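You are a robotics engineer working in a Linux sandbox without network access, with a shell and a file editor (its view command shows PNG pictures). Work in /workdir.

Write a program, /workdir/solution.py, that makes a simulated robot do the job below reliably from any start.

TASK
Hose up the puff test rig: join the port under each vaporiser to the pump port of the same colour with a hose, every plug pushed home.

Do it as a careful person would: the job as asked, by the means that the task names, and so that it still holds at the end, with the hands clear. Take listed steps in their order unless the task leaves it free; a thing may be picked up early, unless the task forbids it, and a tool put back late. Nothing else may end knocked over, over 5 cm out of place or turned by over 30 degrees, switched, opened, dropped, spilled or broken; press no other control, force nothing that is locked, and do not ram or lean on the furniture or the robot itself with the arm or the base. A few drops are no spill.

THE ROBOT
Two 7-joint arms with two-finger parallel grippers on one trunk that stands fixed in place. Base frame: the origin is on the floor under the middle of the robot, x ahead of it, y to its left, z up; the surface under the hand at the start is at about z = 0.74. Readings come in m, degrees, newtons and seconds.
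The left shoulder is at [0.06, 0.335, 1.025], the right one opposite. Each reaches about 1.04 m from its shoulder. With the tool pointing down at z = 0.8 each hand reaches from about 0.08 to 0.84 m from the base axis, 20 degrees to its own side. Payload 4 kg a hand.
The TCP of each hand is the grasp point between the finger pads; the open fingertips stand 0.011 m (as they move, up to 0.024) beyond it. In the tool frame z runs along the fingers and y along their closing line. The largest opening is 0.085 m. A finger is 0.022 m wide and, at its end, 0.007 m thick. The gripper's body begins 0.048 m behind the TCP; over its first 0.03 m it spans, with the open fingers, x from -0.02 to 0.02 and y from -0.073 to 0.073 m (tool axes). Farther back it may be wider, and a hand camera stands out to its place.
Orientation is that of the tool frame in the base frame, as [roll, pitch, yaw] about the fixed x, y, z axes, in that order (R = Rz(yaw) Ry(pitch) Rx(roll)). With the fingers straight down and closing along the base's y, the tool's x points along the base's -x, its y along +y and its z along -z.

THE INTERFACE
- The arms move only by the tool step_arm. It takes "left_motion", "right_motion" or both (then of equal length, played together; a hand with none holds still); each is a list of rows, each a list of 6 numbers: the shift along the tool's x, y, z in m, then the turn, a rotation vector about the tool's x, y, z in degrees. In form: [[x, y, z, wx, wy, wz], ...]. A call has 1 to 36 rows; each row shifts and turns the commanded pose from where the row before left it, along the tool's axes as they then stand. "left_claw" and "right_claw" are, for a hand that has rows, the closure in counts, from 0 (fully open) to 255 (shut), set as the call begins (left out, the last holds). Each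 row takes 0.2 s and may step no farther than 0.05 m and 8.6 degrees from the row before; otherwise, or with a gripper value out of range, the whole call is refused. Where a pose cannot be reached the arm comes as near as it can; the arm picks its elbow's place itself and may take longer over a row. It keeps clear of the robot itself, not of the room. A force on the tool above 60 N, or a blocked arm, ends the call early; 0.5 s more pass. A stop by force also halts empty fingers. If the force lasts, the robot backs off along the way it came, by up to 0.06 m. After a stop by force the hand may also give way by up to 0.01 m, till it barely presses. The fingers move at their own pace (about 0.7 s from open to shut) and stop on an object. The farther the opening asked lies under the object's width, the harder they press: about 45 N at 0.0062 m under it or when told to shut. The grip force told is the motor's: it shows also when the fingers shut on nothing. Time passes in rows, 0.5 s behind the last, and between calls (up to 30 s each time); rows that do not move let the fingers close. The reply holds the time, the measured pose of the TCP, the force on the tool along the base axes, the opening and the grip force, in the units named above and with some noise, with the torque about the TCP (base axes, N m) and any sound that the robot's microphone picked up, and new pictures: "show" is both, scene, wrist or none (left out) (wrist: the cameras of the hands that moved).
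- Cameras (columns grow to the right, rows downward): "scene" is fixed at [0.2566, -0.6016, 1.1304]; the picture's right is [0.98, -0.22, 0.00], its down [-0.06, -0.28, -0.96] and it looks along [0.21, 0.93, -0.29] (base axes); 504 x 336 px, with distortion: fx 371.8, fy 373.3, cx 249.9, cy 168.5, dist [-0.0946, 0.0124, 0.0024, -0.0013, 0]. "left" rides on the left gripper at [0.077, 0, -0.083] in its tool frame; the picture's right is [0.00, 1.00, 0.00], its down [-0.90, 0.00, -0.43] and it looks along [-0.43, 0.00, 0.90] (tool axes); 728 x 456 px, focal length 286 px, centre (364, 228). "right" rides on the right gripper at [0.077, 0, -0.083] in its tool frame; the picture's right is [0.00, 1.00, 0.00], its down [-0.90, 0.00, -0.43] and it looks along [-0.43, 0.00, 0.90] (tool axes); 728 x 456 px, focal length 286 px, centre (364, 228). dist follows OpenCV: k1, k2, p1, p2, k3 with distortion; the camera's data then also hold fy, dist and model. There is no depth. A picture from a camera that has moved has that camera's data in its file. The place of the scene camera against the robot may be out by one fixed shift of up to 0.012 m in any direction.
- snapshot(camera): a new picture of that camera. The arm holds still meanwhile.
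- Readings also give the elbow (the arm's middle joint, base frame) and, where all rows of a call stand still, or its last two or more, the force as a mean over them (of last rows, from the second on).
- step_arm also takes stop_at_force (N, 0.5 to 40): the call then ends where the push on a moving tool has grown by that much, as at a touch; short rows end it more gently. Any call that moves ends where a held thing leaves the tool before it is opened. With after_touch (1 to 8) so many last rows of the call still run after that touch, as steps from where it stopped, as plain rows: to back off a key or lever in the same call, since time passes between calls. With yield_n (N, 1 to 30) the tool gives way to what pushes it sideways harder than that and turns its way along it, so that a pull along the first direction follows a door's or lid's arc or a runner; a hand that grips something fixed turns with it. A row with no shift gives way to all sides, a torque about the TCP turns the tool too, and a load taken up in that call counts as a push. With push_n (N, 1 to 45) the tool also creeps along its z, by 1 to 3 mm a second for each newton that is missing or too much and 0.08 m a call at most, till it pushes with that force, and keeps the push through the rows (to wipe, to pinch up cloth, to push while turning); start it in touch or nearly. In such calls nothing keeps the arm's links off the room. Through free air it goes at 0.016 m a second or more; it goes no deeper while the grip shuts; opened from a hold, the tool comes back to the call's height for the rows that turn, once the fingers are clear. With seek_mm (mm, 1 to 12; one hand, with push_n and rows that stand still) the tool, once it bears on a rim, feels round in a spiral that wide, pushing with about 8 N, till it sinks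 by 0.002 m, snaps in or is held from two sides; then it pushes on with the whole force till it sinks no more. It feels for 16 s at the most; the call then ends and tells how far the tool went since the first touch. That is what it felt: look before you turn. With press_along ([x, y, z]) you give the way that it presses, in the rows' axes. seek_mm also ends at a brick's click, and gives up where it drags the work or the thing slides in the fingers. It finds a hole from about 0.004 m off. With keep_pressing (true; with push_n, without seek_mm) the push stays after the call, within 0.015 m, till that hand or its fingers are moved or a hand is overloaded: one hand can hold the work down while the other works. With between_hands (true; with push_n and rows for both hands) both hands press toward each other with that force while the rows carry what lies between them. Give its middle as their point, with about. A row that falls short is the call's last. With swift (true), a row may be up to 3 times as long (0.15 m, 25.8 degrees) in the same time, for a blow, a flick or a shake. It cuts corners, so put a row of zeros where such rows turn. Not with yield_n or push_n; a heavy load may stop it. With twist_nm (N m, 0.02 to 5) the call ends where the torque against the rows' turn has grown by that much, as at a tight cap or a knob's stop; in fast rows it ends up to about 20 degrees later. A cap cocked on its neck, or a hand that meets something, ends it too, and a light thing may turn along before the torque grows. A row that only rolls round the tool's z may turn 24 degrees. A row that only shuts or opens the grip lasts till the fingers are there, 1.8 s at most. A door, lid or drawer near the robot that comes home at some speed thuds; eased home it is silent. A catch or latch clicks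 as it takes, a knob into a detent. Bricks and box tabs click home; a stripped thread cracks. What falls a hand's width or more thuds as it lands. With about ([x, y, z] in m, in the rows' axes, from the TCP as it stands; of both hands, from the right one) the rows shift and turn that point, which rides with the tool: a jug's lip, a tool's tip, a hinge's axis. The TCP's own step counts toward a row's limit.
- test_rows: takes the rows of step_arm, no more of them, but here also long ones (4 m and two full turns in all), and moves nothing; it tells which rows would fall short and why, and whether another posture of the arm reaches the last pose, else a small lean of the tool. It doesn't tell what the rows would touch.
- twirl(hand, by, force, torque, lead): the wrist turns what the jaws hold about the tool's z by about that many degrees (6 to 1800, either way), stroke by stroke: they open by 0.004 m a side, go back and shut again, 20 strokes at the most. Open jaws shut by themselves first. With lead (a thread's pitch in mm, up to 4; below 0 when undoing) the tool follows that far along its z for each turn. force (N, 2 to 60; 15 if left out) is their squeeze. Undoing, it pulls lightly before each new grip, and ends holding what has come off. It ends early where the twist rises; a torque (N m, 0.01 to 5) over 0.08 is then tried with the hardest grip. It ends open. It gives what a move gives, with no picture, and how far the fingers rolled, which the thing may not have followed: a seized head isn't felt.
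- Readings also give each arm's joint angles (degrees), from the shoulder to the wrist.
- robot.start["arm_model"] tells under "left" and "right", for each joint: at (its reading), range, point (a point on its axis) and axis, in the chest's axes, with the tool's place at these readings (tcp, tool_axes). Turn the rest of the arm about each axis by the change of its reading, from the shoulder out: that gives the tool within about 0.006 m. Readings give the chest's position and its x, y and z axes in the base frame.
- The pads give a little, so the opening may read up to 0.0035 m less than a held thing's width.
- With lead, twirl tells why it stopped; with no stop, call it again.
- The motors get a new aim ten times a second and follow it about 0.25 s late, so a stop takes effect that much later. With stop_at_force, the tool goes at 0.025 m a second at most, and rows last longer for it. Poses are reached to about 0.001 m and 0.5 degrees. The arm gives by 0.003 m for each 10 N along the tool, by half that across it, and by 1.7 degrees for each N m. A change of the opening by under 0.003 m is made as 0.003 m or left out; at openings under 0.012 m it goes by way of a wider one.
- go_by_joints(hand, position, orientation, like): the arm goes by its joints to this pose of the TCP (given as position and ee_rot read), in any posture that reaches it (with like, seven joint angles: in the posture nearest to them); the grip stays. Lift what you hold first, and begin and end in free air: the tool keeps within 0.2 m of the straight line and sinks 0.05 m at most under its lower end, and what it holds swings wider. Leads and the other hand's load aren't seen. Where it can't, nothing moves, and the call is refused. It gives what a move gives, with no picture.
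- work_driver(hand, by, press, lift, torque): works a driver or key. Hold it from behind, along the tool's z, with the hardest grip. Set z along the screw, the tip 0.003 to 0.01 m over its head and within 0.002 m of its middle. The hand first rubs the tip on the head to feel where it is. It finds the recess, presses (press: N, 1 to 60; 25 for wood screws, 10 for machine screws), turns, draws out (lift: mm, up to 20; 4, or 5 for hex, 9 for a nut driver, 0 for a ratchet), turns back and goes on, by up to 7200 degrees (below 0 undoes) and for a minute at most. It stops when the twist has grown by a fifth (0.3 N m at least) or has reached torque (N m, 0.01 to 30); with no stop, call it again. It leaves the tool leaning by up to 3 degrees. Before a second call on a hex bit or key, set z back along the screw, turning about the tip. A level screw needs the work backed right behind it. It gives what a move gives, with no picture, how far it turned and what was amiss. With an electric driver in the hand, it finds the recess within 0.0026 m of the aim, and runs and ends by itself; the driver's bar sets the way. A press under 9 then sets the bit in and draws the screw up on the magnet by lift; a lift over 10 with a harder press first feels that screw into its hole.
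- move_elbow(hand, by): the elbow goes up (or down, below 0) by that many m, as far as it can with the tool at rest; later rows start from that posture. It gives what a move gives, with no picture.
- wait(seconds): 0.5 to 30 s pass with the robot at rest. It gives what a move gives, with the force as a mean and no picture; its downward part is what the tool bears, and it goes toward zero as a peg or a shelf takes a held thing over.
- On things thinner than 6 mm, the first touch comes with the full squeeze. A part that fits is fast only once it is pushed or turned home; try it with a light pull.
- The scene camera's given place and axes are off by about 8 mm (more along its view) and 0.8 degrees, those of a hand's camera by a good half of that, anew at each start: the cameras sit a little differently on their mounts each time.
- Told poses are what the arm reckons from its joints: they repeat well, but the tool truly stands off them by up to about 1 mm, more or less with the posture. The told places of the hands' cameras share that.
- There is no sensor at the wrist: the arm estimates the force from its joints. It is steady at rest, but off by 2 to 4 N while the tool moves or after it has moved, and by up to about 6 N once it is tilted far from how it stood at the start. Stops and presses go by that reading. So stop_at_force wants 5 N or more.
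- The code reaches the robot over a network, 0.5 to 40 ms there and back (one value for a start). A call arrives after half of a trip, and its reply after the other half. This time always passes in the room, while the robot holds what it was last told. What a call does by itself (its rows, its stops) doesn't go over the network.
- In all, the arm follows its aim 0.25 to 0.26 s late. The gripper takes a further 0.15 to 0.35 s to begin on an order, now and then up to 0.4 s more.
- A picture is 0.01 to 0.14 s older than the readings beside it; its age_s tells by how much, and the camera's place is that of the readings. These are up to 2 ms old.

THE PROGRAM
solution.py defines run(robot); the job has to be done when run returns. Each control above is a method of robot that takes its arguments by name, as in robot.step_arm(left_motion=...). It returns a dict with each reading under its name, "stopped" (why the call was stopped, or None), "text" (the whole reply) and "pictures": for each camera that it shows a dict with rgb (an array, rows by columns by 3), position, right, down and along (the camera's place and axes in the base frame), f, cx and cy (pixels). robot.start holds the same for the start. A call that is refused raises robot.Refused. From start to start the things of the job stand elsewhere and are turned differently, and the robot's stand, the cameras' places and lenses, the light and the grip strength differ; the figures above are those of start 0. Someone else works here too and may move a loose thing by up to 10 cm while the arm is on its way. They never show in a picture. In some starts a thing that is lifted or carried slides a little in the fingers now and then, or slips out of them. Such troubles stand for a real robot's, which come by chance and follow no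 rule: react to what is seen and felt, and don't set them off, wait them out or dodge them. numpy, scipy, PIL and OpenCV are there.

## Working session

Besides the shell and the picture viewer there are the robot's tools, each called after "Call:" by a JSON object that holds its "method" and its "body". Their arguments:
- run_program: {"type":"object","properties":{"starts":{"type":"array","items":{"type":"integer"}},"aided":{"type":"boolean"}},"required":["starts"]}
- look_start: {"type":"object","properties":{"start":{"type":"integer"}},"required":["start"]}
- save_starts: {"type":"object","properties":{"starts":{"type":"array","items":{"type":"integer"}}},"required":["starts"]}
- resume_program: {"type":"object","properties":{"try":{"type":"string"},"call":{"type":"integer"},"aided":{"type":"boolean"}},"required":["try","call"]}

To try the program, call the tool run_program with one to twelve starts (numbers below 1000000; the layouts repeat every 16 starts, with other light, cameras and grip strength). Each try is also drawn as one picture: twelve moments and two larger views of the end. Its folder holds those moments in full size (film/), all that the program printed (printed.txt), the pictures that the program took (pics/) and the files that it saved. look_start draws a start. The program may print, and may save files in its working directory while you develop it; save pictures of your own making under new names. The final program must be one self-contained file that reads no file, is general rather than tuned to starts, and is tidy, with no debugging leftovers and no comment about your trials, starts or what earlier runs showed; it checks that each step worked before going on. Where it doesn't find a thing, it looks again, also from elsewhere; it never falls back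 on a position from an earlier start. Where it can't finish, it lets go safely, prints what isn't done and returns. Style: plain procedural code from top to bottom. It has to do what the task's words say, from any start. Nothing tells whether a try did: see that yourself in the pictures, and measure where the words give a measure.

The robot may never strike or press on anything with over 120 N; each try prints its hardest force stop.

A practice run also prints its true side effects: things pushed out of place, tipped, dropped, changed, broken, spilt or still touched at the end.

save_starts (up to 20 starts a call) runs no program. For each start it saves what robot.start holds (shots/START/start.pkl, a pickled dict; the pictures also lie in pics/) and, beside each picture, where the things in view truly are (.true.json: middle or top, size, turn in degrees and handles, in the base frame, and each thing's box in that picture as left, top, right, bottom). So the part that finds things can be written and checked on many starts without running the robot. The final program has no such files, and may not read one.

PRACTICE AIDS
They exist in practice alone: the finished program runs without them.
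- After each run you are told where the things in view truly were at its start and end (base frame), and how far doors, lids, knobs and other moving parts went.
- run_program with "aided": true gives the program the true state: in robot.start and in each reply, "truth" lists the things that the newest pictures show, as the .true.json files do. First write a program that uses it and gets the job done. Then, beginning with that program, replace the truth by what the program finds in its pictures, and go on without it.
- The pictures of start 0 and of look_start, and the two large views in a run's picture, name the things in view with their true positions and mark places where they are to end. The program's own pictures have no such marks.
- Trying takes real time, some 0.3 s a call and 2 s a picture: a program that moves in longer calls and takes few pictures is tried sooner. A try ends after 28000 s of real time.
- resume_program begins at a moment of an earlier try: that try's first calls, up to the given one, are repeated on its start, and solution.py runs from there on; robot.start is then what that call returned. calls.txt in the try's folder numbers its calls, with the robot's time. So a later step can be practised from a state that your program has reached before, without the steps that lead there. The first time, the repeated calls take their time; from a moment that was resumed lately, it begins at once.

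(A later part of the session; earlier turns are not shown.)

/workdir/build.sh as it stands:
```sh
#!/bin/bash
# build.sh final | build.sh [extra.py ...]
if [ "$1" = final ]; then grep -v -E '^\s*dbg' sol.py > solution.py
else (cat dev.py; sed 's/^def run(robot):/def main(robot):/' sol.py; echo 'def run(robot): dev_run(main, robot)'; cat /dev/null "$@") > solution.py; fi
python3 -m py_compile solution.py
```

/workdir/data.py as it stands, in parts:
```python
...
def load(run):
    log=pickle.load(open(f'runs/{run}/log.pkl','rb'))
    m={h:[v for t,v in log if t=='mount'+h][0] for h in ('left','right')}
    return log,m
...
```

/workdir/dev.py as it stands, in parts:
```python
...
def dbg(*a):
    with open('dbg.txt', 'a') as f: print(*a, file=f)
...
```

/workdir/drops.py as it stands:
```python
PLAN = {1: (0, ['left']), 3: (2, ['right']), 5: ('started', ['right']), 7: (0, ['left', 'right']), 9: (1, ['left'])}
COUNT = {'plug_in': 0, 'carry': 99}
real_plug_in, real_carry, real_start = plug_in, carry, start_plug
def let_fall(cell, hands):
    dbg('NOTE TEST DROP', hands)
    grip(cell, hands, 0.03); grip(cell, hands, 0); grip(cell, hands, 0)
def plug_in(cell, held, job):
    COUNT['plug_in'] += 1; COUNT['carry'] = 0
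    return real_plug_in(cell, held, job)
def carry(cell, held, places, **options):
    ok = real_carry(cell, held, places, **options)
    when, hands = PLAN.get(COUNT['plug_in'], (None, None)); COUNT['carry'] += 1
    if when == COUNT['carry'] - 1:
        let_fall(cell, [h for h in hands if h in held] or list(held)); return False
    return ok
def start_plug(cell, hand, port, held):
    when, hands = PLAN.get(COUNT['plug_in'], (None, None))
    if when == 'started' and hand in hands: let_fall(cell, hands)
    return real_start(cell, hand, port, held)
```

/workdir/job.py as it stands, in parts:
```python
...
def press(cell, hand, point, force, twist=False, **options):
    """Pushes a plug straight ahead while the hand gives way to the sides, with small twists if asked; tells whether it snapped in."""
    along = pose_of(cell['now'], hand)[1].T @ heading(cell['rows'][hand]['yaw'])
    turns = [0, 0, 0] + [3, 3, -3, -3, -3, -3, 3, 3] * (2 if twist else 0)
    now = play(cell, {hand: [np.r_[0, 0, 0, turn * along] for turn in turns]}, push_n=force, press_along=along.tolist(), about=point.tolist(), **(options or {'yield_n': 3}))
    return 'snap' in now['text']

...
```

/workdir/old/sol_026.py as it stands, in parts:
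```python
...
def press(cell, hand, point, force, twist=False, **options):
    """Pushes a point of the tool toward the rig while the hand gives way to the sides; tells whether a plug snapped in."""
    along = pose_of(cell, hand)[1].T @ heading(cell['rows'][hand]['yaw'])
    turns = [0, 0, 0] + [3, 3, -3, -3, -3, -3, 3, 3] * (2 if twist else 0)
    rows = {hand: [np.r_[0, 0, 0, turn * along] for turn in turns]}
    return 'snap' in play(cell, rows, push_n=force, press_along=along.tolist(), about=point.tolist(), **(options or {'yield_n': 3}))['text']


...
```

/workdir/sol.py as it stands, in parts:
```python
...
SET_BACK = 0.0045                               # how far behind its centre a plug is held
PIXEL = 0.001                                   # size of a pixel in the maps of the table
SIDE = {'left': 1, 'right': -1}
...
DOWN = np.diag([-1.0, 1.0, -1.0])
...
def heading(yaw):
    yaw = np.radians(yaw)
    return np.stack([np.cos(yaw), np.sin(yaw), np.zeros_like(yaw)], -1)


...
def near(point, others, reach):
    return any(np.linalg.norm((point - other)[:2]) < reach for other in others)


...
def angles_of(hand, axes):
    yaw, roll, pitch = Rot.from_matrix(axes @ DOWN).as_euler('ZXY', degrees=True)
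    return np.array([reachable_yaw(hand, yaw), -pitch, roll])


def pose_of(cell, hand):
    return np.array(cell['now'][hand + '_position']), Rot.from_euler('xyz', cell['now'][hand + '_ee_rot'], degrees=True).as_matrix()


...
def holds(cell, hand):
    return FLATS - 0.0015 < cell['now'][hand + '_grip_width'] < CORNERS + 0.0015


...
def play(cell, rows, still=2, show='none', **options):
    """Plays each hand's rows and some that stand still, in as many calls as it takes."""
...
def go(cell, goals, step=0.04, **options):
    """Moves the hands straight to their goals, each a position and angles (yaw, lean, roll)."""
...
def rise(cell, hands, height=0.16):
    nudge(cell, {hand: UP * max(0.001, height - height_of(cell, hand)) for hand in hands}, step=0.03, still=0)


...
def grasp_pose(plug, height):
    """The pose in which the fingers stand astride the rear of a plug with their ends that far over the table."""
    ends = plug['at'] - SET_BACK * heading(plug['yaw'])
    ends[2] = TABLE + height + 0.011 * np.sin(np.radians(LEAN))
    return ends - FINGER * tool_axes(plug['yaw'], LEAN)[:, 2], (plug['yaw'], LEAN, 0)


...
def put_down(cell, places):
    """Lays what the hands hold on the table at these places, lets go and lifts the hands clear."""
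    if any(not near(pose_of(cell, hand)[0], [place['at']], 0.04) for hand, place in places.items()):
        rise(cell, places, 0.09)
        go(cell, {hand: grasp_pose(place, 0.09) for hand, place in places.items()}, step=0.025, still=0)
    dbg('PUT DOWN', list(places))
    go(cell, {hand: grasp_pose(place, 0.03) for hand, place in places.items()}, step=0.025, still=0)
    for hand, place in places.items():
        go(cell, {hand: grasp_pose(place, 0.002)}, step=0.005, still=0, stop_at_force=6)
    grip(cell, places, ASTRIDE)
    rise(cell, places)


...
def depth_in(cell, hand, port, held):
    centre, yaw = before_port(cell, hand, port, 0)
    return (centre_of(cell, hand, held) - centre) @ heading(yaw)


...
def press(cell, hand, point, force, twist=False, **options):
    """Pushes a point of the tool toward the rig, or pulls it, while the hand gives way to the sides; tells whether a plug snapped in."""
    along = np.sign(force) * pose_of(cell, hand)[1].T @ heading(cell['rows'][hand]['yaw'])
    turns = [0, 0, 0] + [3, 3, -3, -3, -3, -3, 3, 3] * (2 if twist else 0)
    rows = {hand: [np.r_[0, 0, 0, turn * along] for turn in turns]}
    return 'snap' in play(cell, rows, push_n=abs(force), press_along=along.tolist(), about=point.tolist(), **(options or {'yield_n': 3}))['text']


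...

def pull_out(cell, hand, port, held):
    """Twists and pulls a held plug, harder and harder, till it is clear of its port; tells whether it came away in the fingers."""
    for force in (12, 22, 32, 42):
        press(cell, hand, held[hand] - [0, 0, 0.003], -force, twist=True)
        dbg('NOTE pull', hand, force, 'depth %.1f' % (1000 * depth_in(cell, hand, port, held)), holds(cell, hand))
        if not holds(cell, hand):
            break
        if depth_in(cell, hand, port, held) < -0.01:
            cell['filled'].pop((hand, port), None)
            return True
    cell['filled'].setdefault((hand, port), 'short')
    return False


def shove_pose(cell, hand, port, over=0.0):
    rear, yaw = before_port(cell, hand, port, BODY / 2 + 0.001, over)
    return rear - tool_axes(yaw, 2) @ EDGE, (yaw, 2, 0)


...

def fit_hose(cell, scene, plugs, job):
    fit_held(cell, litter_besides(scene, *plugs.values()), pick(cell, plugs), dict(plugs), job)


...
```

Call:
{"method": "resume_program", "body": {"try": "026_start40", "call": 200, "aided": true}}

```text
start 40: the program ran to its end; ended at 844 s after 163 calls; force stops 0; side effects: none; picture: runs/028_start40/film.png
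truly, at the start (base frame, m): silicone hose middle [0.444, 0.092, 0.743]; hose plug middle [0.432, 0.309, 0.746], turned -70.0 degrees; hose plug middle [0.457, -0.125, 0.746], turned 117.0 degrees; silicone hose middle [0.491, 0.081, 0.743]; hose plug middle [0.487, 0.298, 0.746], turned -72.0 degrees; hose plug middle [0.496, -0.137, 0.746], turned 115.0 degrees; silicone hose middle [0.53, 0.102, 0.743]; hose plug middle [0.53, 0.319, 0.746], turned -60.0 degrees; hose plug middle [0.53, -0.115, 0.746], turned 127.0 degrees; silicone hose middle [0.57, 0.133, 0.743]; hose plug middle [0.565, 0.351, 0.746], turned -72.0 degrees; hose plug middle [0.575, -0.084, 0.746], turned 115.0 degrees; silicone hose middle [0.603, 0.152, 0.743]; hose plug middle [0.598, 0.369, 0.746], turned -72.0 degrees; hose plug middle [0.608, -0.066, 0.746], turned 115.0 degrees
truly, at the end (base frame, m): silicone hose middle [0.586, 0.177, 0.775]; hose plug middle [0.678, 0.314, 0.785], turned 90.0 degrees; hose plug middle [0.678, 0.034, 0.785], turned 123.0 degrees; silicone hose middle [0.587, 0.069, 0.773]; hose plug middle [0.678, 0.206, 0.785], turned -94.0 degrees; hose plug middle [0.678, -0.073, 0.785], turned -84.0 degrees; silicone hose middle [0.575, 0.178, 0.762]; hose plug middle [0.678, 0.278, 0.785], turned 91.0 degrees; hose plug middle [0.678, 0.07, 0.784], turned -93.0 degrees; silicone hose middle [0.588, 0.102, 0.769]; hose plug middle [0.678, 0.242, 0.785], turned 90.0 degrees; hose plug middle [0.678, -0.038, 0.785], turned -174.0 degrees; silicone hose middle [0.573, 0.092, 0.759]; hose plug middle [0.678, 0.17, 0.785], turned 154.0 degrees; hose plug middle [0.678, -0.002, 0.785], turned -90.0 degrees; red tape gun middle [0.608, 0.539, 0.769], turned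 10.0 degrees
10 home
```

```bash
cd /workdir; python3 brief.py 027 x | cut -c1-1800; python3 brief.py 028 x | cut -c1-1500; grep -n -E "NOTE pull|force on the tool reached|stop" runs/027_start43/dbg.txt | cut -c1-200 | head -30
```

```text
027_start43 <@1 1 plugs 0 pairs max 0> 
   @1 fit_anew 0.098 [638. 229.] {pull left 12 depth 9.6 True} {pull left 22 depth -76.6 True} {lay out broke off} {PUT DOWN ['left']} <@17 3 plugs 1 pairs max 6> {port empty left 4} <@18 3 plugs 1 pairs max 7> 
   @18 fit_anew 0.098 [638. -16.] {pull right 12 depth 11.3 True} {pull right 22 depth 9.2 True} {pull right 32 depth -58.0 True} <@33 2 plugs 0 pairs max 0> {other end [([3.0, 11.0], 64, np.float64(0.65))]} {PUT DOWN ['right']} 
   @38 push_aside 0.132 [426. 311.] {push aside left [16. -7.  0.] tilt 0 height 5.7 over 0.2} 
   @45 push_aside 0.132 [445. 306.] {push aside left [14. -9.  0.] tilt 0 height 5.7 over 0.2} 
   @52 push_aside 0.132 [459. 298.] {push aside left [ 13. -11.   0.] tilt 0 height 7.0 over 1.5} 
   @59 FIT [right [-1.6  0.6  3.3] 71 0.0148] Sr0:3.9-3.5 Sr4:6.4-3.5 l20:13.5!(18) shover20:9.9 shover24:14.0! 
   @113 FIT1 0.231 [392. 300.] <@127 1 plugs 0 pairs max 0> {other end [([-19.0, -18.0], -73, np.float64(0.71))]} [left [-3.  -0.  -1.1] 83 0.0133] Sl0:4.2-3.9 Sl4:9.4-3.9 l24:16.3!(24) r20:15.3!(20)
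028_start40 <@1 5 plugs 2 pairs max 4> 
   @1 push_again 0.05 [688. 278.] shovel20:12.9! <@11 5 plugs 2 pairs max 4> 
   @11 fit_anew 0.098 [688. 278.] {pull left 12 depth 10.4 True} {pull left 22 depth -63.1 True} <@25 3 plugs 0 pairs max 0> {other end [([20.0, -27.0], -89, np.float64(0.82))]} [right [-3.4  0.2  1. ] 90 0.0133] Sl0:0.2-0.1 Sl4:5.7-0.1 l24:12.5!(21) r24:15.1!(22) 
   @72 FIT l24:14.4!(19) shover20:10.5 shover24:12.2! 
   @121 FIT l24:15.9!(23) r20:12.7!(20)
11:NOTE pull left 12 depth 9.6 True
14:NOTE pull left 22 depth -76.6 True
41:NOTE pull right 12 depth 11.3 True
43:NOTE pull right 22 depth 9.2 True
46:NOTE pull right 32 depth -58.0 True
```

```bash
cd /workdir && sed -n 1,60p runs/027_start43/dbg.txt | cut -c1-200; python3 - <<'EOF'
import pickle
L = pickle.load(open('/workdir/runs/027_start43/log.pkl','rb'))
for i,(t,r) in enumerate(L):
    if r.get('stopped') and 'grown' not in r['stopped'] and 'has grown' not in r['stopped']: print(i+1,t,r['stopped'][:200])
EOF
```

```text
1 look_over l 0.5338 0.2002 0.9693 | 179.9 -8.0 -179.9 F 0.97 0.08 0.7 w 0.0192 t 1159.5 
1 look_over r 0.5342 -0.0592 0.9697 | 179.7 -7.9 -180.0 F 0.72 -3.07 -1.15 w 0.0192 t 1159.5 
plugs 536,-11,-46(0.79) pairs []
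option fit_anew 0.098 [638. 229.]
2 fit_anew l 0.6139 0.2283 0.9244 | -179.8 20.0 -179.9 F -1.5 0.9 1.2 w 0.0224 t 1162.7 
2 fit_anew r 0.4876 -0.2304 1.0057 | 180.0 9.8 150.1 F -0.7 -1.6 -3.3 w 0.0192 t 1162.7 
3 fit_anew l 0.6136 0.2293 0.8346 | 179.6 20.1 -179.6 F -1.3 2.48 1.83 w 0.0224 t 1164.4 
4 fit_anew l 0.6135 0.2286 0.8045 | -179.8 20.1 -179.9 F -0.25 2.48 1.82 w 0.0224 t 1166.7 
5 fit_anew l 0.6134 0.2286 0.8045 | -179.8 20.2 -179.9 F -0.3 2.55 1.91 w 0.0148 t 1168.8 
6 press l 0.6108 0.2283 0.8049 | -179.8 20.7 -179.5 F 11.93 -0.15 0.91 w 0.0148 t 1173.5 
NOTE pull left 12 depth 9.6 True
7 press l 0.5247 0.2268 0.8052 | 179.9 20.4 -179.9 F 0.39 2.02 1.42 w 0.0148 t 1178.2 
     ['heard: pop']
NOTE pull left 22 depth -76.6 True
8 lay_out r 0.4875 -0.3788 1.0053 | 179.8 10.2 149.8 F 0.4 -2.8 -1.2 w 0.0192 t 1180.3 
9 lay_out l 0.5245 0.227 0.8352 | 179.9 20.4 180.0 F 1.0 1.1 -1.1 w 0.0148 t 1182.0 
10 lay_out l 0.5209 0.2344 0.8371 | -179.2 21.1 -172.2 F 3.8 1.9 -0.3 w 0.0148 t 1183.5 row 2 (left hand): the force on the too
NOTE lay out broke off
11 rise l 0.5226 0.2345 0.8545 | -178.9 21.4 -172.3 F 10.6 0.9 -6.8 w 0.0148 t 1184.2 
12 put_down l 0.5202 0.2399 0.8525 | -175.4 23.7 -144.2 F 14.0 1.7 -5.1 w 0.0148 t 1186.5 row 6 (left hand): the force on the too
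PUT DOWN ['left']
13 put_down l 0.4166 0.258 0.7973 | 179.0 20.3 -90.2 F 1.6 1.2 0.7 w 0.0148 t 1188.8 
     ['heard: pop']
14 put_down l 0.4212 0.2579 0.7784 | 179.4 20.3 -90.2 F -0.7 0.1 2.0 w 0.0148 t 1190.7 row 7 (left hand): the force on the too
15 put_down l 0.4212 0.2579 0.7784 | 179.4 20.3 -90.2 F -0.41 0.38 1.61 w 0.0204 t 1192.4 
16 rise l 0.4205 0.2587 0.9264 | 179.8 20.1 -90.2 F -1.1 1.0 0.5 w 0.0204 t 1194.0 
17 look_over l 0.5337 0.2007 0.9698 | -179.8 -8.1 -179.6 F 0.19 0.26 0.32 w 0.0204 t 1198.7 
17 look_over r 0.5334 -0.0603 0.9701 | -180.0 -8.0 180.0 F -0.74 -3.51 -2.36 w 0.0192 t 1198.7 
plugs 415,278,82(0.72) 435,272,47(0.75) 558,1,6(0.76) pairs [(0, 2, 6)]
18 look_over l 0.4985 0.2562 0.96 | 179.9 -0.2 179.5 F 0.15 -0.92 0.12 w 0.0204 t 1201.6 
18 look_over r 0.4979 -0.0043 0.9601 | 179.9 0.0 -179.9 F 1.0 -2.45 -2.24 w 0.0192 t 1201.6 
NOTE port empty left 4
plugs 415,277,82(0.77) 434,272,45(0.76) 558,1,6(0.66) pairs [(0, 2, 7)]
option fit_anew 0.098 [638. -16.]
19 fit_anew l 0.4875 0.3706 1.0048 | -179.7 10.2 -149.8 F -0.1 -0.3 0.0 w 0.0204 t 1205.0 
19 fit_anew r 0.6136 -0.0164 0.9246 | -179.9 19.8 179.9 F 1.2 -1.9 -2.0 w 0.0224 t 1205.0 
20 fit_anew r 0.6129 -0.0156 0.8337 | -179.9 19.9 -179.6 F 1.79 -0.12 -1.2 w 0.0224 t 1206.7 
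21 fit_anew r 0.6141 -0.0157 0.8054 | -179.9 20.4 -179.7 F 0.38 -2.02 -0.4 w 0.0224 t 1208.8 
22 fit_anew r 0.614 -0.0156 0.8053 | -179.9 20.4 -179.7 F 0.14 -1.55 -0.54 w 0.0151 t 1210.7 
23 press r 0.6132 -0.0159 0.8058 | -180.0 20.6 179.6 F 12.92 2.54 -0.5 w 0.0148 t 1215.4 
NOTE pull right 12 depth 11.3 True
24 press r 0.6108 -0.0171 0.8062 | -179.7 21.5 -179.2 F 21.44 2.57 0.44 w 0.0148 t 1220.1 
NOTE pull right 22 depth 9.2 True
25 press r 0.5441 -0.0147 0.8067 | -179.6 20.0 -178.9 F 2.0 -1.37 -0.91 w 0.0148 t 1224.8 
     ['heard: pop']
NOTE pull right 32 depth -58.0 True
26 lay_out l 0.4882 0.5199 1.005 | 179.7 9.8 -150.0 F -0.5 0.4 0.9 w 0.0204 t 1227.0 
27 lay_out r 0.5445 -0.0154 0.8366 | -179.7 19.5 -178.9 F 0.8 -0.7 -0.4 w 0.0148 t 1228.7 
28 lay_out r 0.3384 -0.2295 0.8435 | 179.9 19.8 59.7 F -1.2 -2.9 -3.4 w 0.0148 t 1241.2 
29 lay_out r 0.3674 -0.0297 1.2229 | -179.7 -39.9 90.3 F 3.4 -1.4 -4.2 w 0.0148 t 1258.8 
30 lay_out r 0.4246 0.2599 1.2045 | 180.0 -40.4 89.7 F 3.66 -2.44 -0.7 w 0.0148 t 1265.3 
31 dbg_picture l 0.4877 0.5212 1.0053 | 179.7 9.8 -150.0 F -0.51 0.54 0.17 w 0.0204 t 1266.8 
31 dbg_picture r 0.4246 0.2599 1.2046 | 180.0 -40.4 89.7 F 3.43 -2.35 -0.62 w 0.0148 t 1266.8 
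32 carry r 0.4253 -0.0902 0.7992 | 179.9 20.4 89.9 F -0.5 -2.5 -1.4 w 0.0148 t 1274.7 
33 take_other_end l 0.424 0.2872 0.9249 | -179.7 20.1 -89.8 F -0.08 0.61 0.34 w 0.0204 t 1277.6 
33 take_other_end r 0.4232 -0.0864 0.7956 | 179.9 20.0 90.0 F 0.4 -2.05 -0.73 w 0.0148 t 1277.6 
plugs 385,362,110(0.74) 426,312,64(0.65) pairs []
NOTE other end [([3.0, 11.0], 64, np.float64(0.65))]
PUT DOWN ['right']
34 put_down r 0.4233 -0.0863 0.7957 | 179.9 20.0 90.0 F 0.4 -1.9 -0.7 w 0.0148 t 1279.1 
10 lay_out stopped in row 2 (left hand): the force on the tool changed by as much as was asked; the commanded pose now lies on the row's line, as far along as the tool got
12 put_down stopped in row 6 (left hand): the force on the tool passed its limit at 71 N (the readings are from after the stop); the commanded pose is now the measured one
14 put_down stopped in row 7 (left hand): the force on the tool changed by as much as was asked; the commanded pose now lies on the row's line, as far along as the tool got
63 pick stopped in row 7 (left hand): the force on the tool changed by as much as was asked; the commanded pose now lies on the row's line, as far along as the tool got
64 pick stopped in row 7 (right hand): the force on the tool changed by as much as was asked; the commanded pose now lies on the row's line, as far along as the tool got
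69 stretch stopped in row 5 (left hand): the force on the tool changed by as much as was asked; the commanded pose now lies on the row's line, as far along as the tool got
75 carry stopped in row 6 (left hand): the force on the tool changed by as much as was asked; the commanded pose now lies on the row's line, as far along as the tool got
80 carry stopped in row 6 (left hand): the force on the tool changed by as much as was asked; the commanded pose now lies on the row's line, as far along as the tool got
84 carry stopped in row 6 (right hand): the force on the tool changed by as much as was asked; the commanded pose now lies on the row's line, as far along as the tool got
89 carry stopped in row 6 (right hand): the force on the tool changed by as much as was asked; the commanded pose now lies on the row's line, as far along as the tool got
94 carry stopped in row 6 (right hand): the force on the tool changed by as much as was asked; the commanded pose now lies on the row's line, as far along as the tool got
95 press stopped in row 5 (right hand): it sank and bears again, or is held from two sides; the commanded pose is now the measured one
106 shove_home stopped in row 4 (right hand): the force on the tool changed by as much as was asked; the commanded pose now lies on the row's line, as far along as the tool got
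117 pick stopped in row 7 (left hand): the force on the tool changed by as much as was asked; the commanded pose now lies on the row's line, as far along as the tool got
131 pick stopped in row 7 (right hand): the force on the tool changed by as much as was asked; the commanded pose now lies on the row's line, as far along as the tool got
136 stretch stopped in row 6 (right hand): the force on the tool changed by as much as was asked; the commanded pose now lies on the row's line, as far along as the tool got
142 carry stopped in row 6 (left hand): the force on the tool changed by as much as was asked; the commanded pose now lies on the row's line, as far along as the tool got
147 carry stopped in row 6 (left hand): the force on the tool changed by as much as was asked; the commanded pose now lies on the row's line, as far along as the tool got
152 carry stopped in row 6 (left hand): the force on the tool changed by as much as was asked; the commanded pose now lies on the row's line, as far along as the tool got
153 press stopped in row 5 (left hand): it sank and bears again, or is held from two sides; the commanded pose is now the measured one
157 carry stopped in row 6 (right hand): the force on the tool changed by as much as was asked; the commanded pose now lies on the row's line, as far along as the tool got
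162 carry stopped in row 6 (right hand): the force on the tool changed by as much as was asked; the commanded pose now lies on the row's line, as far along as the tool got
```

View /workdir/runs/027_start43/film.png

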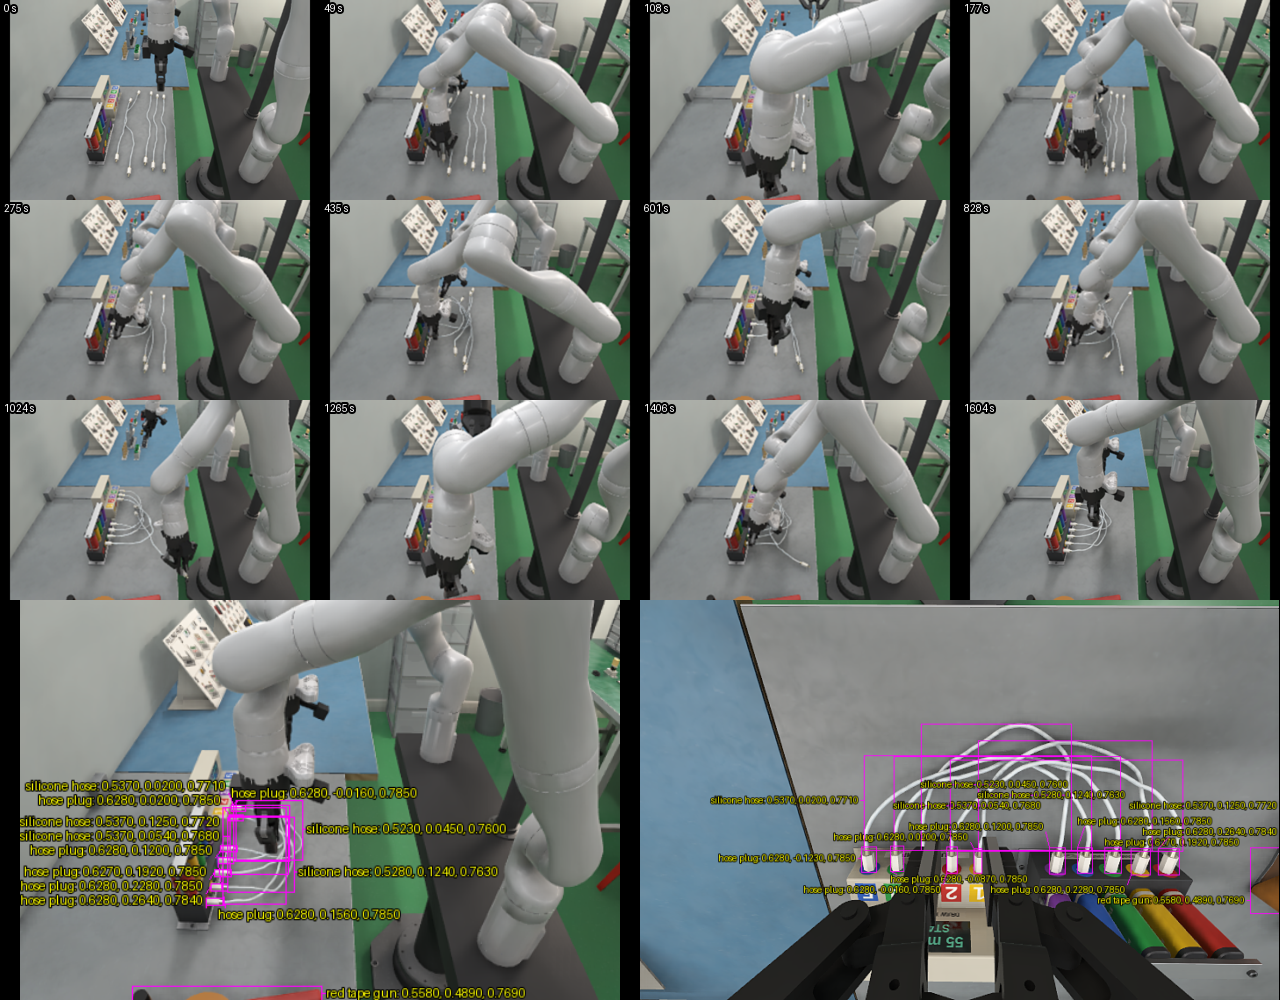

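```bash
cd /workdir && python3 - <<'EOF'
s = open('sol.py').read()
def rep(old, new):
    global s
    assert s.count(old) == 1, (s.count(old), old)
    s = s.replace(old, new)
rep('''    """Pushes a point of the tool toward the rig, or pulls it, while the hand gives way to the sides; tells whether a plug snapped in."""
    along = np.sign(force) * pose_of(cell, hand)[1].T @ heading(cell['rows'][hand]['yaw'])
''', '''    """Pushes a point of the tool toward the rig while the hand gives way to the sides; tells whether a plug snapped in."""
    along = pose_of(cell, hand)[1].T @ heading(cell['rows'][hand]['yaw'])
''')
rep("push_n=abs(force), press_along", "push_n=force, press_along")
rep("[3, 3, -3, -3, -3, -3, 3, 3] * (2 if twist else 0)", "TWIST * (2 if twist else 0)")
rep('''PIXEL = 0.001  ''', '''TWIST = [3, 3, -3, -3, -3, -3, 3, 3]            # the turns, row by row, that ease a plug along its bore
PIXEL = 0.001  ''')
a = s.index('def pull_out'); b = s.index('def shove_pose')
s = s[:a] + '''def pull_out(cell, hand, port, held):
    """Twists and pulls a held plug till it is just clear of its port; tells whether it came away in the fingers."""
    for _ in range(3):
        back = -pose_of(cell, hand)[1].T @ heading(cell['rows'][hand]['yaw'])
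        rows = {hand: [np.r_[0.0015 * back, turn * back] for turn in TWIST * 2]}
        play(cell, rows, about=(held[hand] - [0, 0, 0.003]).tolist(), yield_n=3, stop_at_force=40)
        dbg('NOTE pull', hand, 'depth %.1f' % (1000 * depth_in(cell, hand, port, held)), holds(cell, hand))
        if not holds(cell, hand):
            break
        if depth_in(cell, hand, port, held) < -0.005:
            cell['filled'].pop((hand, port), None)
            return True
        press(cell, hand, held[hand], 2)
    cell['filled'].setdefault((hand, port), 'short')
    return False


''' + s[b:]
rep('''    """Lays what the hands hold on the table at these places, lets go and lifts the hands clear."""
    if any(not near(pose_of(cell, hand)[0], [place['at']], 0.04) for hand, place in places.items()):
        rise(cell, places, 0.09)
        go(cell, {hand: grasp_pose(place, 0.09) for hand, place in places.items()}, step=0.025, still=0)
    dbg('PUT DOWN', list(places))
    go(cell, {hand: grasp_pose(place, 0.03) for hand, place in places.items()}, step=0.025, still=0)
''', '''    """Lays what the hands hold on the table at these places, or right here if the hose catches on the way; lets go and lifts the hands clear."""
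    poses = {hand: pose_of(cell, hand) for hand in places}
    here = {hand: {'at': position, 'yaw': angles_of(hand, axes)[0]} for hand, (position, axes) in poses.items()}
    if not all(near(here[hand]['at'], [place['at']], 0.04) for hand, place in places.items()):
        for stage in (here, places):
            if go(cell, {hand: grasp_pose(place, 0.09) for hand, place in stage.items()}, step=0.025, still=0, stop_at_force=12)['stopped']:
                dbg('NOTE put down caught')
                places = here
                break
    dbg('PUT DOWN', list(places))
    go(cell, {hand: grasp_pose(place, 0.03) for hand, place in places.items()}, step=0.025, still=0, stop_at_force=12)
''')
open('sol.py', 'w').write(s)
EOF
./build.sh resume.py
```

```text
(no output)
```

Call:
{"method": "resume_program", "body": {"try": "026_start43", "call": 485, "aided": true}}

```text
start 43: the program ran to its end; ended at 1310 s after 62 calls; force stops 0; side effects: none; picture: runs/029_start43/film.png
truly, at the start (base frame, m): silicone hose middle [0.398, 0.093, 0.743]; hose plug middle [0.398, 0.31, 0.746], turned -73.0 degrees; hose plug middle [0.399, -0.125, 0.746], turned 114.0 degrees; silicone hose middle [0.438, 0.087, 0.743]; hose plug middle [0.441, 0.305, 0.746], turned -74.0 degrees; hose plug middle [0.434, -0.13, 0.746], turned 113.0 degrees; silicone hose middle [0.471, 0.064, 0.743]; hose plug middle [0.472, 0.281, 0.746], turned -74.0 degrees; hose plug middle [0.469, -0.154, 0.746], turned 113.0 degrees; silicone hose middle [0.559, 0.119, 0.743]; hose plug middle [0.532, 0.331, 0.746], turned 116.0 degrees; hose plug middle [0.578, -0.092, 0.746], turned -12.0 degrees; silicone hose middle [0.577, 0.053, 0.745]; hose plug middle [0.59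, 0.27, 0.746], turned -104.0 degrees; hose plug middle [0.54, -0.161, 0.746], turned 141.0 degrees
truly, at the end (base frame, m): silicone hose middle [0.537, 0.054, 0.768]; hose plug middle [0.627, 0.192, 0.785], turned 95.0 degrees; hose plug middle [0.628, -0.087, 0.785], turned -156.0 degrees; silicone hose middle [0.539, 0.122, 0.768]; hose plug middle [0.628, 0.264, 0.785], turned 90.0 degrees; hose plug middle [0.628, -0.015, 0.785], turned -90.0 degrees; silicone hose middle [0.525, 0.123, 0.766]; hose plug middle [0.628, 0.228, 0.785], turned -80.0 degrees; hose plug middle [0.628, 0.02, 0.785], turned 98.0 degrees; silicone hose middle [0.523, 0.044, 0.76]; hose plug middle [0.628, 0.12, 0.785], turned -93.0 degrees; hose plug middle [0.628, -0.052, 0.785], turned -155.0 degrees; silicone hose middle [0.537, 0.019, 0.774]; hose plug middle [0.628, 0.156, 0.785], turned -89.0 degrees; hose plug middle [0.628, -0.123, 0.785], turned 89.0 degrees; red tape gun middle [0.558, 0.489, 0.769], turned 10.0 degrees
10 home
```

```bash
cd /workdir; python3 brief.py 029 x | cut -c1-1200; sed -n 8,20p runs/029_start43/dbg.txt | cut -c1-200; ./build.sh final; python3 -m pyflakes solution.py 2>/dev/null; awk 'length > 150' solution.py | wc -l; grep -c dbg solution.py
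```

```text
029_start43 <@1 1 plugs 0 pairs max 0> 
   @1 fit_anew 0.098 [638. 229.] {pull left depth 9.0 True} {pull left depth -8.9 True} <@16 1 plugs 0 pairs max 0> {other end [([35.0, -20.0], -92, np.float64(0.7))]} [left [ 1.4 -0.2 -1.1] 86 0.0148] Sl0:-0.4--0.7 Sl4:4.9--0.7 l20:11.6!(18) r20:14.8!(19)
4 fit_anew l 0.613 0.2281 0.8044 | 179.9 19.7 -179.9 F -1.5 1.52 2.34 w 0.0224 t 1167.5 
5 fit_anew l 0.613 0.2282 0.8046 | 179.9 19.7 -179.9 F -1.75 1.59 2.44 w 0.0148 t 1169.6 
6 pull_out l 0.6088 0.2298 0.804 | -179.9 23.3 177.6 F 4.14 1.12 5.47 w 0.0148 t 1173.7 
NOTE pull left depth 9.0 True
7 press l 0.609 0.2299 0.8042 | -179.9 22.8 177.4 F -1.6 0.79 5.23 w 0.0148 t 1175.2 
8 pull_out l 0.5906 0.2303 0.8033 | -179.6 24.2 177.2 F -0.55 1.77 0.99 w 0.0151 t 1179.3 
     ['heard: pop']
NOTE pull left depth -8.9 True
9 lay_out r 0.4878 -0.3797 1.0047 | 179.9 9.9 150.1 F 0.6 -1.8 -0.5 w 0.0192 t 1180.7 
10 lay_out l 0.5903 0.2297 0.8335 | -179.5 24.2 177.2 F -2.2 2.0 -0.1 w 0.0151 t 1182.4 
11 lay_out l 0.3374 0.371 0.8448 | -180.0 19.9 -59.9 F 0.7 -1.2 0.4 w 0.0148 t 1194.5 
12 lay_out l 0.3689 0.1702 1.2227 | 180.0 -39.9 -90.0 F 0.5 1.3 1.1 w 0.0148 t 1212.1 
13 lay_out l 0.423 -0.0892 1.2051 | 179.9 -40.2 -90.0 F 1.35 0.76 1.39 w 0.0148 t 1218.2 
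1
0
```

```bash
cd /workdir && sed -i 's/np.r_\[0.0015 \* back, turn \* back\] for turn in TWIST \* 2/np.r_[0.001 * back, turn * back] for turn in TWIST * 4/' sol.py && grep -n "TWIST" sol.py && ./build.sh drops.py && awk 'length > 150 && !/dbg/ {print FILENAME": "NR": "length}' sol.py
```

```text
25:TWIST = [3, 3, -3, -3, -3, -3, 3, 3]            # the turns, row by row, that ease a plug along its bore
813:    turns = [0, 0, 0] + TWIST * (2 if twist else 0)
862:        rows = {hand: [np.r_[0.001 * back, turn * back] for turn in TWIST * 4]}
sol.py: 1018: 152
```

Call:
{"method": "run_program", "body": {"starts": [43,40,47], "aided": true}}

```text
start 43: the program ran to its end; ended at 997 s after 420 calls; force stops 0; side effects: none; picture: runs/030_start43/film.png
truly, at the start (base frame, m): silicone hose middle [0.398, 0.093, 0.743]; hose plug middle [0.398, 0.31, 0.746], turned -73.0 degrees; hose plug middle [0.399, -0.125, 0.746], turned 114.0 degrees; silicone hose middle [0.438, 0.087, 0.743]; hose plug middle [0.441, 0.305, 0.746], turned -74.0 degrees; hose plug middle [0.434, -0.13, 0.746], turned 113.0 degrees; silicone hose middle [0.471, 0.064, 0.743]; hose plug middle [0.472, 0.281, 0.746], turned -74.0 degrees; hose plug middle [0.469, -0.154, 0.746], turned 113.0 degrees; silicone hose middle [0.559, 0.119, 0.743]; hose plug middle [0.532, 0.331, 0.746], turned 116.0 degrees; hose plug middle [0.578, -0.092, 0.746], turned -12.0 degrees; silicone hose middle [0.577, 0.053, 0.745]; hose plug middle [0.59, 0.27, 0.746], turned -104.0 degrees; hose plug middle [0.54, -0.161, 0.746], turned 141.0 degrees
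truly, at the end (base frame, m): silicone hose middle [0.537, 0.019, 0.771]; hose plug middle [0.628, 0.156, 0.785], turned 95.0 degrees; hose plug middle [0.628, -0.123, 0.785], turned -124.0 degrees; silicone hose middle [0.537, 0.124, 0.772]; hose plug middle [0.628, 0.264, 0.785], turned -155.0 degrees; hose plug middle [0.628, -0.016, 0.785], turned -110.0 degrees; silicone hose middle [0.526, 0.124, 0.761]; hose plug middle [0.628, 0.228, 0.785], turned 90.0 degrees; hose plug middle [0.628, 0.02, 0.785], turned 91.0 degrees; silicone hose middle [0.521, 0.042, 0.762]; hose plug middle [0.628, 0.12, 0.784], turned 171.0 degrees; hose plug middle [0.628, -0.052, 0.785], turned -91.0 degrees; silicone hose middle [0.538, 0.054, 0.768]; hose plug middle [0.628, 0.192, 0.785], turned 89.0 degrees; hose plug middle [0.628, -0.087, 0.785], turned -93.0 degrees; red tape gun middle [0.558, 0.489, 0.769], turned 10.0 degrees
truly, parts that move: brown shipping box right wall turns from 90 (shut) to 0 (open) degrees: 2 at the start, 2 to 2 on the way, 2 at the end; brown shipping box right bottom flap turns from 90 (shut) to 0 (open) degrees: -0 at the start, -0 to -0 on the way, -0 at the end; brown shipping box right top flap turns from 90 (shut) to 0 (open) degrees: -0 at the start, -0 to -0 on the way, -0 at the end; brown shipping box back wall turns from 90 (shut) to 0 (open) degrees: 178 at the start, 178 to 178 on the way, 178 at the end; brown shipping box back bottom flap turns from 90 (shut) to 0 (open) degrees: 0 at the start, 0 to 0 on the way, 0 at the end
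Done: all ten plugs snapped home.

start 40: the program ran to its end; ended at 945 s after 392 calls; force stops 0; side effects: none; picture: runs/030_start40/film.png
truly, at the start (base frame, m): silicone hose middle [0.444, 0.092, 0.743]; hose plug middle [0.432, 0.309, 0.746], turned -70.0 degrees; hose plug middle [0.457, -0.125, 0.746], turned 117.0 degrees; silicone hose middle [0.491, 0.081, 0.743]; hose plug middle [0.487, 0.298, 0.746], turned -72.0 degrees; hose plug middle [0.496, -0.137, 0.746], turned 115.0 degrees; silicone hose middle [0.53, 0.102, 0.743]; hose plug middle [0.53, 0.319, 0.746], turned -60.0 degrees; hose plug middle [0.53, -0.115, 0.746], turned 127.0 degrees; silicone hose middle [0.57, 0.133, 0.743]; hose plug middle [0.565, 0.351, 0.746], turned -72.0 degrees; hose plug middle [0.575, -0.084, 0.746], turned 115.0 degrees; silicone hose middle [0.603, 0.152, 0.743]; hose plug middle [0.598, 0.369, 0.746], turned -72.0 degrees; hose plug middle [0.608, -0.066, 0.746], turned 115.0 degrees
truly, at the end (base frame, m): silicone hose middle [0.587, 0.068, 0.77]; hose plug middle [0.678, 0.206, 0.785], turned 126.0 degrees; hose plug middle [0.678, -0.074, 0.785], turned 164.0 degrees; silicone hose middle [0.588, 0.172, 0.769]; hose plug middle [0.678, 0.314, 0.785], turned 92.0 degrees; hose plug middle [0.678, 0.034, 0.785], turned -90.0 degrees; silicone hose middle [0.576, 0.176, 0.761]; hose plug middle [0.678, 0.278, 0.785], turned 90.0 degrees; hose plug middle [0.678, 0.07, 0.785], turned -133.0 degrees; silicone hose middle [0.59, 0.105, 0.766]; hose plug middle [0.678, 0.242, 0.785], turned 88.0 degrees; hose plug middle [0.678, -0.038, 0.785], turned 137.0 degrees; silicone hose middle [0.573, 0.091, 0.759]; hose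 plug middle [0.678, 0.17, 0.785], turned -174.0 degrees; hose plug middle [0.677, -0.002, 0.785], turned 100.0 degrees; red tape gun middle [0.608, 0.539, 0.769], turned 10.0 degrees
Done: all ten plugs snapped home.

start 47: the program ran to its end; ended at 1111 s after 455 calls; force stops 0; side effects: none; picture: runs/030_start47/film.png
truly, at the start (base frame, m): silicone hose middle [0.4, -0.003, 0.743]; hose plug middle [0.407, 0.215, 0.746], turned -72.0 degrees; hose plug middle [0.393, -0.22, 0.746], turned 119.0 degrees; silicone hose middle [0.432, 0.065, 0.743]; hose plug middle [0.42, 0.282, 0.746], turned -99.0 degrees; hose plug middle [0.445, -0.152, 0.746], turned 125.0 degrees; silicone hose middle [0.46, -0.005, 0.743]; hose plug middle [0.434, 0.211, 0.747], turned 10.0 degrees; hose plug middle [0.463, -0.222, 0.746], turned 92.0 degrees; silicone hose middle [0.486, 0.061, 0.743]; hose plug middle [0.475, 0.278, 0.746], turned -130.0 degrees; hose plug middle [0.502, -0.156, 0.746], turned 114.0 degrees; silicone hose middle [0.608, 0.088, 0.743]; hose plug middle [0.638, 0.303, 0.746], turned -99.0 degrees; hose plug middle [0.576, -0.127, 0.746], turned 85.0 degrees; red tape gun middle [0.558, 0.439, 0.769], turned 10.0 degrees
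truly, at the end (base frame, m): silicone hose middle [0.537, 0.075, 0.774]; hose plug middle [0.628, 0.214, 0.784], turned -92.0 degrees; hose plug middle [0.628, -0.065, 0.785], turned 87.0 degrees; silicone hose middle [0.538, 0.004, 0.766]; hose plug middle [0.628, 0.142, 0.785], turned 90.0 degrees; hose plug middle [0.627, -0.137, 0.785], turned -93.0 degrees; silicone hose middle [0.527, 0.077, 0.761]; hose plug middle [0.628, 0.178, 0.785], turned -90.0 degrees; hose plug middle [0.628, -0.03, 0.785], turned -143.0 degrees; silicone hose middle [0.524, -0.009, 0.757]; hose plug middle [0.628, 0.07, 0.785], turned 146.0 degrees; hose plug middle [0.628, -0.102, 0.785], turned 91.0 degrees; silicone hose middle [0.54, -0.033, 0.766]; hose plug middle [0.628, 0.106, 0.785], turned -91.0 degrees; hose plug middle [0.629, -0.174, 0.785], turned 89.0 degrees; red tape gun middle [0.558, 0.439, 0.769], turned 10.0 degrees
Done: all ten plugs snapped home.
```

```bash
cd /workdir; python3 brief.py 030 x | sed -E 's/<@[0-9]+ [0-9]+ plugs [0-9]+ pairs max [0-9]+>//g; s/np.float64//g' | cut -c1-520; sed -n 1018p sol.py
```

```text
030_start40 
   @10 FIT {TEST DROP ['left']} {['heard: thud']      ['heard: thud']} {drop job idle ['left']}  {other end [([42.0, -52.0], 92, (0.89)), ([-9.0, 21.0], 74, (0.81)), ([-13.0, -42.0], 92, (0.89))]} l20:12.4!(19) shover20:11.2! 
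   @83 FIT {TEST DROP ['right']} {drop job idle ['right']}  {other end [([10.0, -32.0], -86, (0.73))]} [left [-2.2  0.7  0.5] 90 0.0148] [right [-2.9  1.2  0.8] 84 0.0148] r20:14.3!(21) shovel20:10.0 shovel24:12.8! 
   @159 FIT {TEST DROP ['right']} {pull left depth -13.5 True} {drop job idle ['right']}  {other end [([20.0, -25.0], -92, (0.78))]} [left [-1.5  0.5 -0.9] 87 0.0148] [right [-2.   0.1  0.7] 88 0.0148] l24:15.5!(21) r24:13.9!(27) 
   @241 FIT {TEST DROP ['left', 'right']} {['heard: thud, thud']      ['heard: thud, thud']} {drop job idle ['left', 'right']} 
   @261 FIT l24:13.2!(21) r20:12.6!(21) 
   @302 FIT1 0.231 [ 618. -160.]  {other end [([20.0, 27.0], 97, (0.81))]} {TEST DROP ['left']} {drop job idle ['left']}  {other end [([25.0, 0.0], 123, (0.85))]} l24:14.2!(25) shover20:10.6 shover24:12.5!
030_start43 
   @10 push_aside 0.101 [588. 269.] {push aside left [-29.  -1.   0.] tilt 8 height 0.8 over -0.7} 
   @17 FIT {TEST DROP ['left']} {['heard: thud']      ['heard: thud']} {drop job idle ['left']} {39 lay_out r ht hand): the held thing lef} {['heard: thud']      ['heard: thud']} {lay out broke off} {PUT DOWN ['right']} 
   @46 push_aside 0.101 [578. -90.] {push aside right [-21.   3.   0.] tilt 8 height 0.4 over -1.1} 
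   @53 FIT [right [-0.1 -0.3  0.5] 93 0.0148] l20:13.1!(17) shover20:8.8 shover24:11.5 shover28:13.1! 
   @102 FIT {TEST DROP ['right']} {drop job idle ['right']}  {other end [([-48.0, 5.0], -90, (0.76)), ([20.0, -32.0], -80, (0.61))]} [right [-1.4 -0.   1.3] 85 0.0148] r20:14.6!(21) shovel20:13.7! 
   @177 FIT {TEST DROP ['right']} {pull left depth -9.4 True} {drop job idle ['right']}  {other end [([-52.0, -2.0], -95, (0.77)), ([26.0, -22.0], -93, (0.59))]} [left [ 0.4  0.7 -0.8] 85 0.0148] [right [-1.8  0.6  2.1] 78 0.0148] Sl0:1.9-1.5 Sl4:9.7-1.5 Sr0:3.1-2.2 Sr4:6.2-2.2 l20:14.5!(20) r24:16.2!(27) 
   @270 FIT {TEST DROP ['left', 'right']} {['heard: thud']      ['heard: thud']} {drop job idle ['left', 'right']} 
   @290 FIT r20:12.1!(20) shovel20:9.6 shovel24:13.4! 
   @338 FIT1 0.231 [ 572. -146.]  {other end [([-8.0, 27.0], 84, (0.78))]} {TEST DROP ['left']} {drop job idle ['left']}  {other end [([-11.0, 22.0], 78, (0.78))]} r24:14.2!(20) l20:14.0!(23)
030_start47 
   @10 push_aside 0.1 [ 575. -127.] {push aside right [-21.   3.   0.] tilt 8 height 1.7 over 0.2}  
   @17 push_aside 0.1 [ 557. -122.] {push aside right [-20.   7.   0.] tilt 0 height 1.8 over 0.3}  
   @24 push_aside 0.1 [ 540. -115.] {push aside right [-15.   7.   0.] tilt 0 height 1.3 over -0.2}  
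   @31 push_aside 0.1 [ 528. -109.] {push aside right [-15.   9.   0.] tilt 0 height 1.4 over -0.1} 
   @38 FIT {TEST DROP ['left']} {['heard: thud']      ['heard: thud']} {drop job idle ['left']}  {other end [([-11.0, 23.0], 80, (0.79))]} r24:14.4!(17) l24:14.6!(22) 
   @106 FIT {TEST DROP ['right']} {drop job idle ['right']}  {other end [([-46.0, -43.0], -92, (0.72)), ([15.0, -30.0], -86, (0.74))]} [right [-2.5  0.5 -0.6] 92 0.0132] Sl0:0.5-0.1 Sl4:6.6-0.1 l20:11.6!(18) shover20:11.9!  
   @187 FIT [right [-2.   0.1  0.2] 90 0.0148] {TEST DROP ['right']} {pull left depth -7.9 True} {drop job idle ['right']}  {other end [([11.0, -20.0], -100, (0.75))]} [right [-2.8  0.2 -0.3] 88 0.0148] Sl0:-0.5--0.4 Sl4:5.5--0.4 l24:12.2!(23) r24:14.6!(20)  
   @275 FIT {TEST DROP ['left', 'right']} {['heard: thud, thud']      ['heard: thud, thud']} {drop job idle ['left', 'right']}  
   @295 push_aside 0.13 [472. -86.] {push aside right [16. -5.  0.] tilt 0 height 6.3 over 0.8}  
   @302 FIT1 0.23 [478. -92.]  {other end [([-29.0, 27.0], 88, (0.78))]} [right [-0.5  0.5 -1.7] 97 0.0132] aimr-1.8 l24:12.9!(22) shover20:10.2 shover24:12.9!  
   @365 FIT1 0.231 [ 562. -208.]  {other end [([-18.0, 29.0], 86, (0.82))]} {TEST DROP ['left']} {drop job idle ['left']}  {other end [([-21.0, 27.0], 87, (0.79))]} [right [-1.6  0.7 -3.1] 95 0.0132] l24:12.5!(21) shover20:9.4 shover24:12.7! {450 press r t hand): the held thing left}
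                    yield cost + bother[hand] + among_hoses + max(0, effort - 0.1) * (1 if free else 0.001), plug['at'], push_aside, (hand, pose, shift)
```

```bash
cd /workdir && python3 - <<'EOF'
s = open('sol.py').read()
old = """                    yield cost + bother[hand] + among_hoses + max(0, effort - 0.1) * (1 if free else 0.001), plug['at'], push_aside, (hand, pose, shift)
"""
new = """                    sweeping = max(0, effort - 0.1) * (1 if free else 0.001)
                    yield cost + bother[hand] + among_hoses + sweeping, plug['at'], push_aside, (hand, pose, shift)
"""
assert old in s
s = s.replace(old, new)
old = """def fit_hose(cell, scene, plugs, job):
"""
new = """def fit_hose(cell, scene, plugs, job):
    \"\"\"Takes a loose hose by both ends, or first by the one that the fingers can get at, and plugs it in.\"\"\"
"""
assert old in s
s = s.replace(old, new)
open('sol.py', 'w').write(s)
EOF
cp sol.py old/sol_031.py; ./build.sh final; wc -l solution.py; grep -c -E "dbg|truth|open\(" solution.py
python3 - <<'EOF'
import ast, builtins
src = open('/workdir/solution.py').read(); t = ast.parse(src)
loads = [n.id for n in ast.walk(t) if isinstance(n, ast.Name) and isinstance(n.ctx, ast.Load)]
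for n in t.body:
    if isinstance(n, ast.FunctionDef):
        if n.name not in loads: print('unused fn', n.name)
        l = {m.id for m in ast.walk(n) if isinstance(m, ast.Name) and isinstance(m.ctx, ast.Load)}
        st = {m.id for m in ast.walk(n) if isinstance(m, ast.Name) and isinstance(m.ctx, ast.Store)} | {a.arg for a in n.args.args}
        if st - l - {'_'}: print(n.name, 'unused', st - l - {'_'})
    elif isinstance(n, ast.Assign):
        for m in ast.walk(n.targets[0]):
            if isinstance(m, ast.Name) and m.id not in loads: print('unused const', m.id)
    elif isinstance(n, (ast.Import, ast.ImportFrom)):
        for a in n.names:
            if (a.asname or a.name) not in loads: print('unused import', a.name)
print(max(len(l) for l in src.split('\n')))
EOF
```

```text
1056 solution.py
0
unused fn run
150
```

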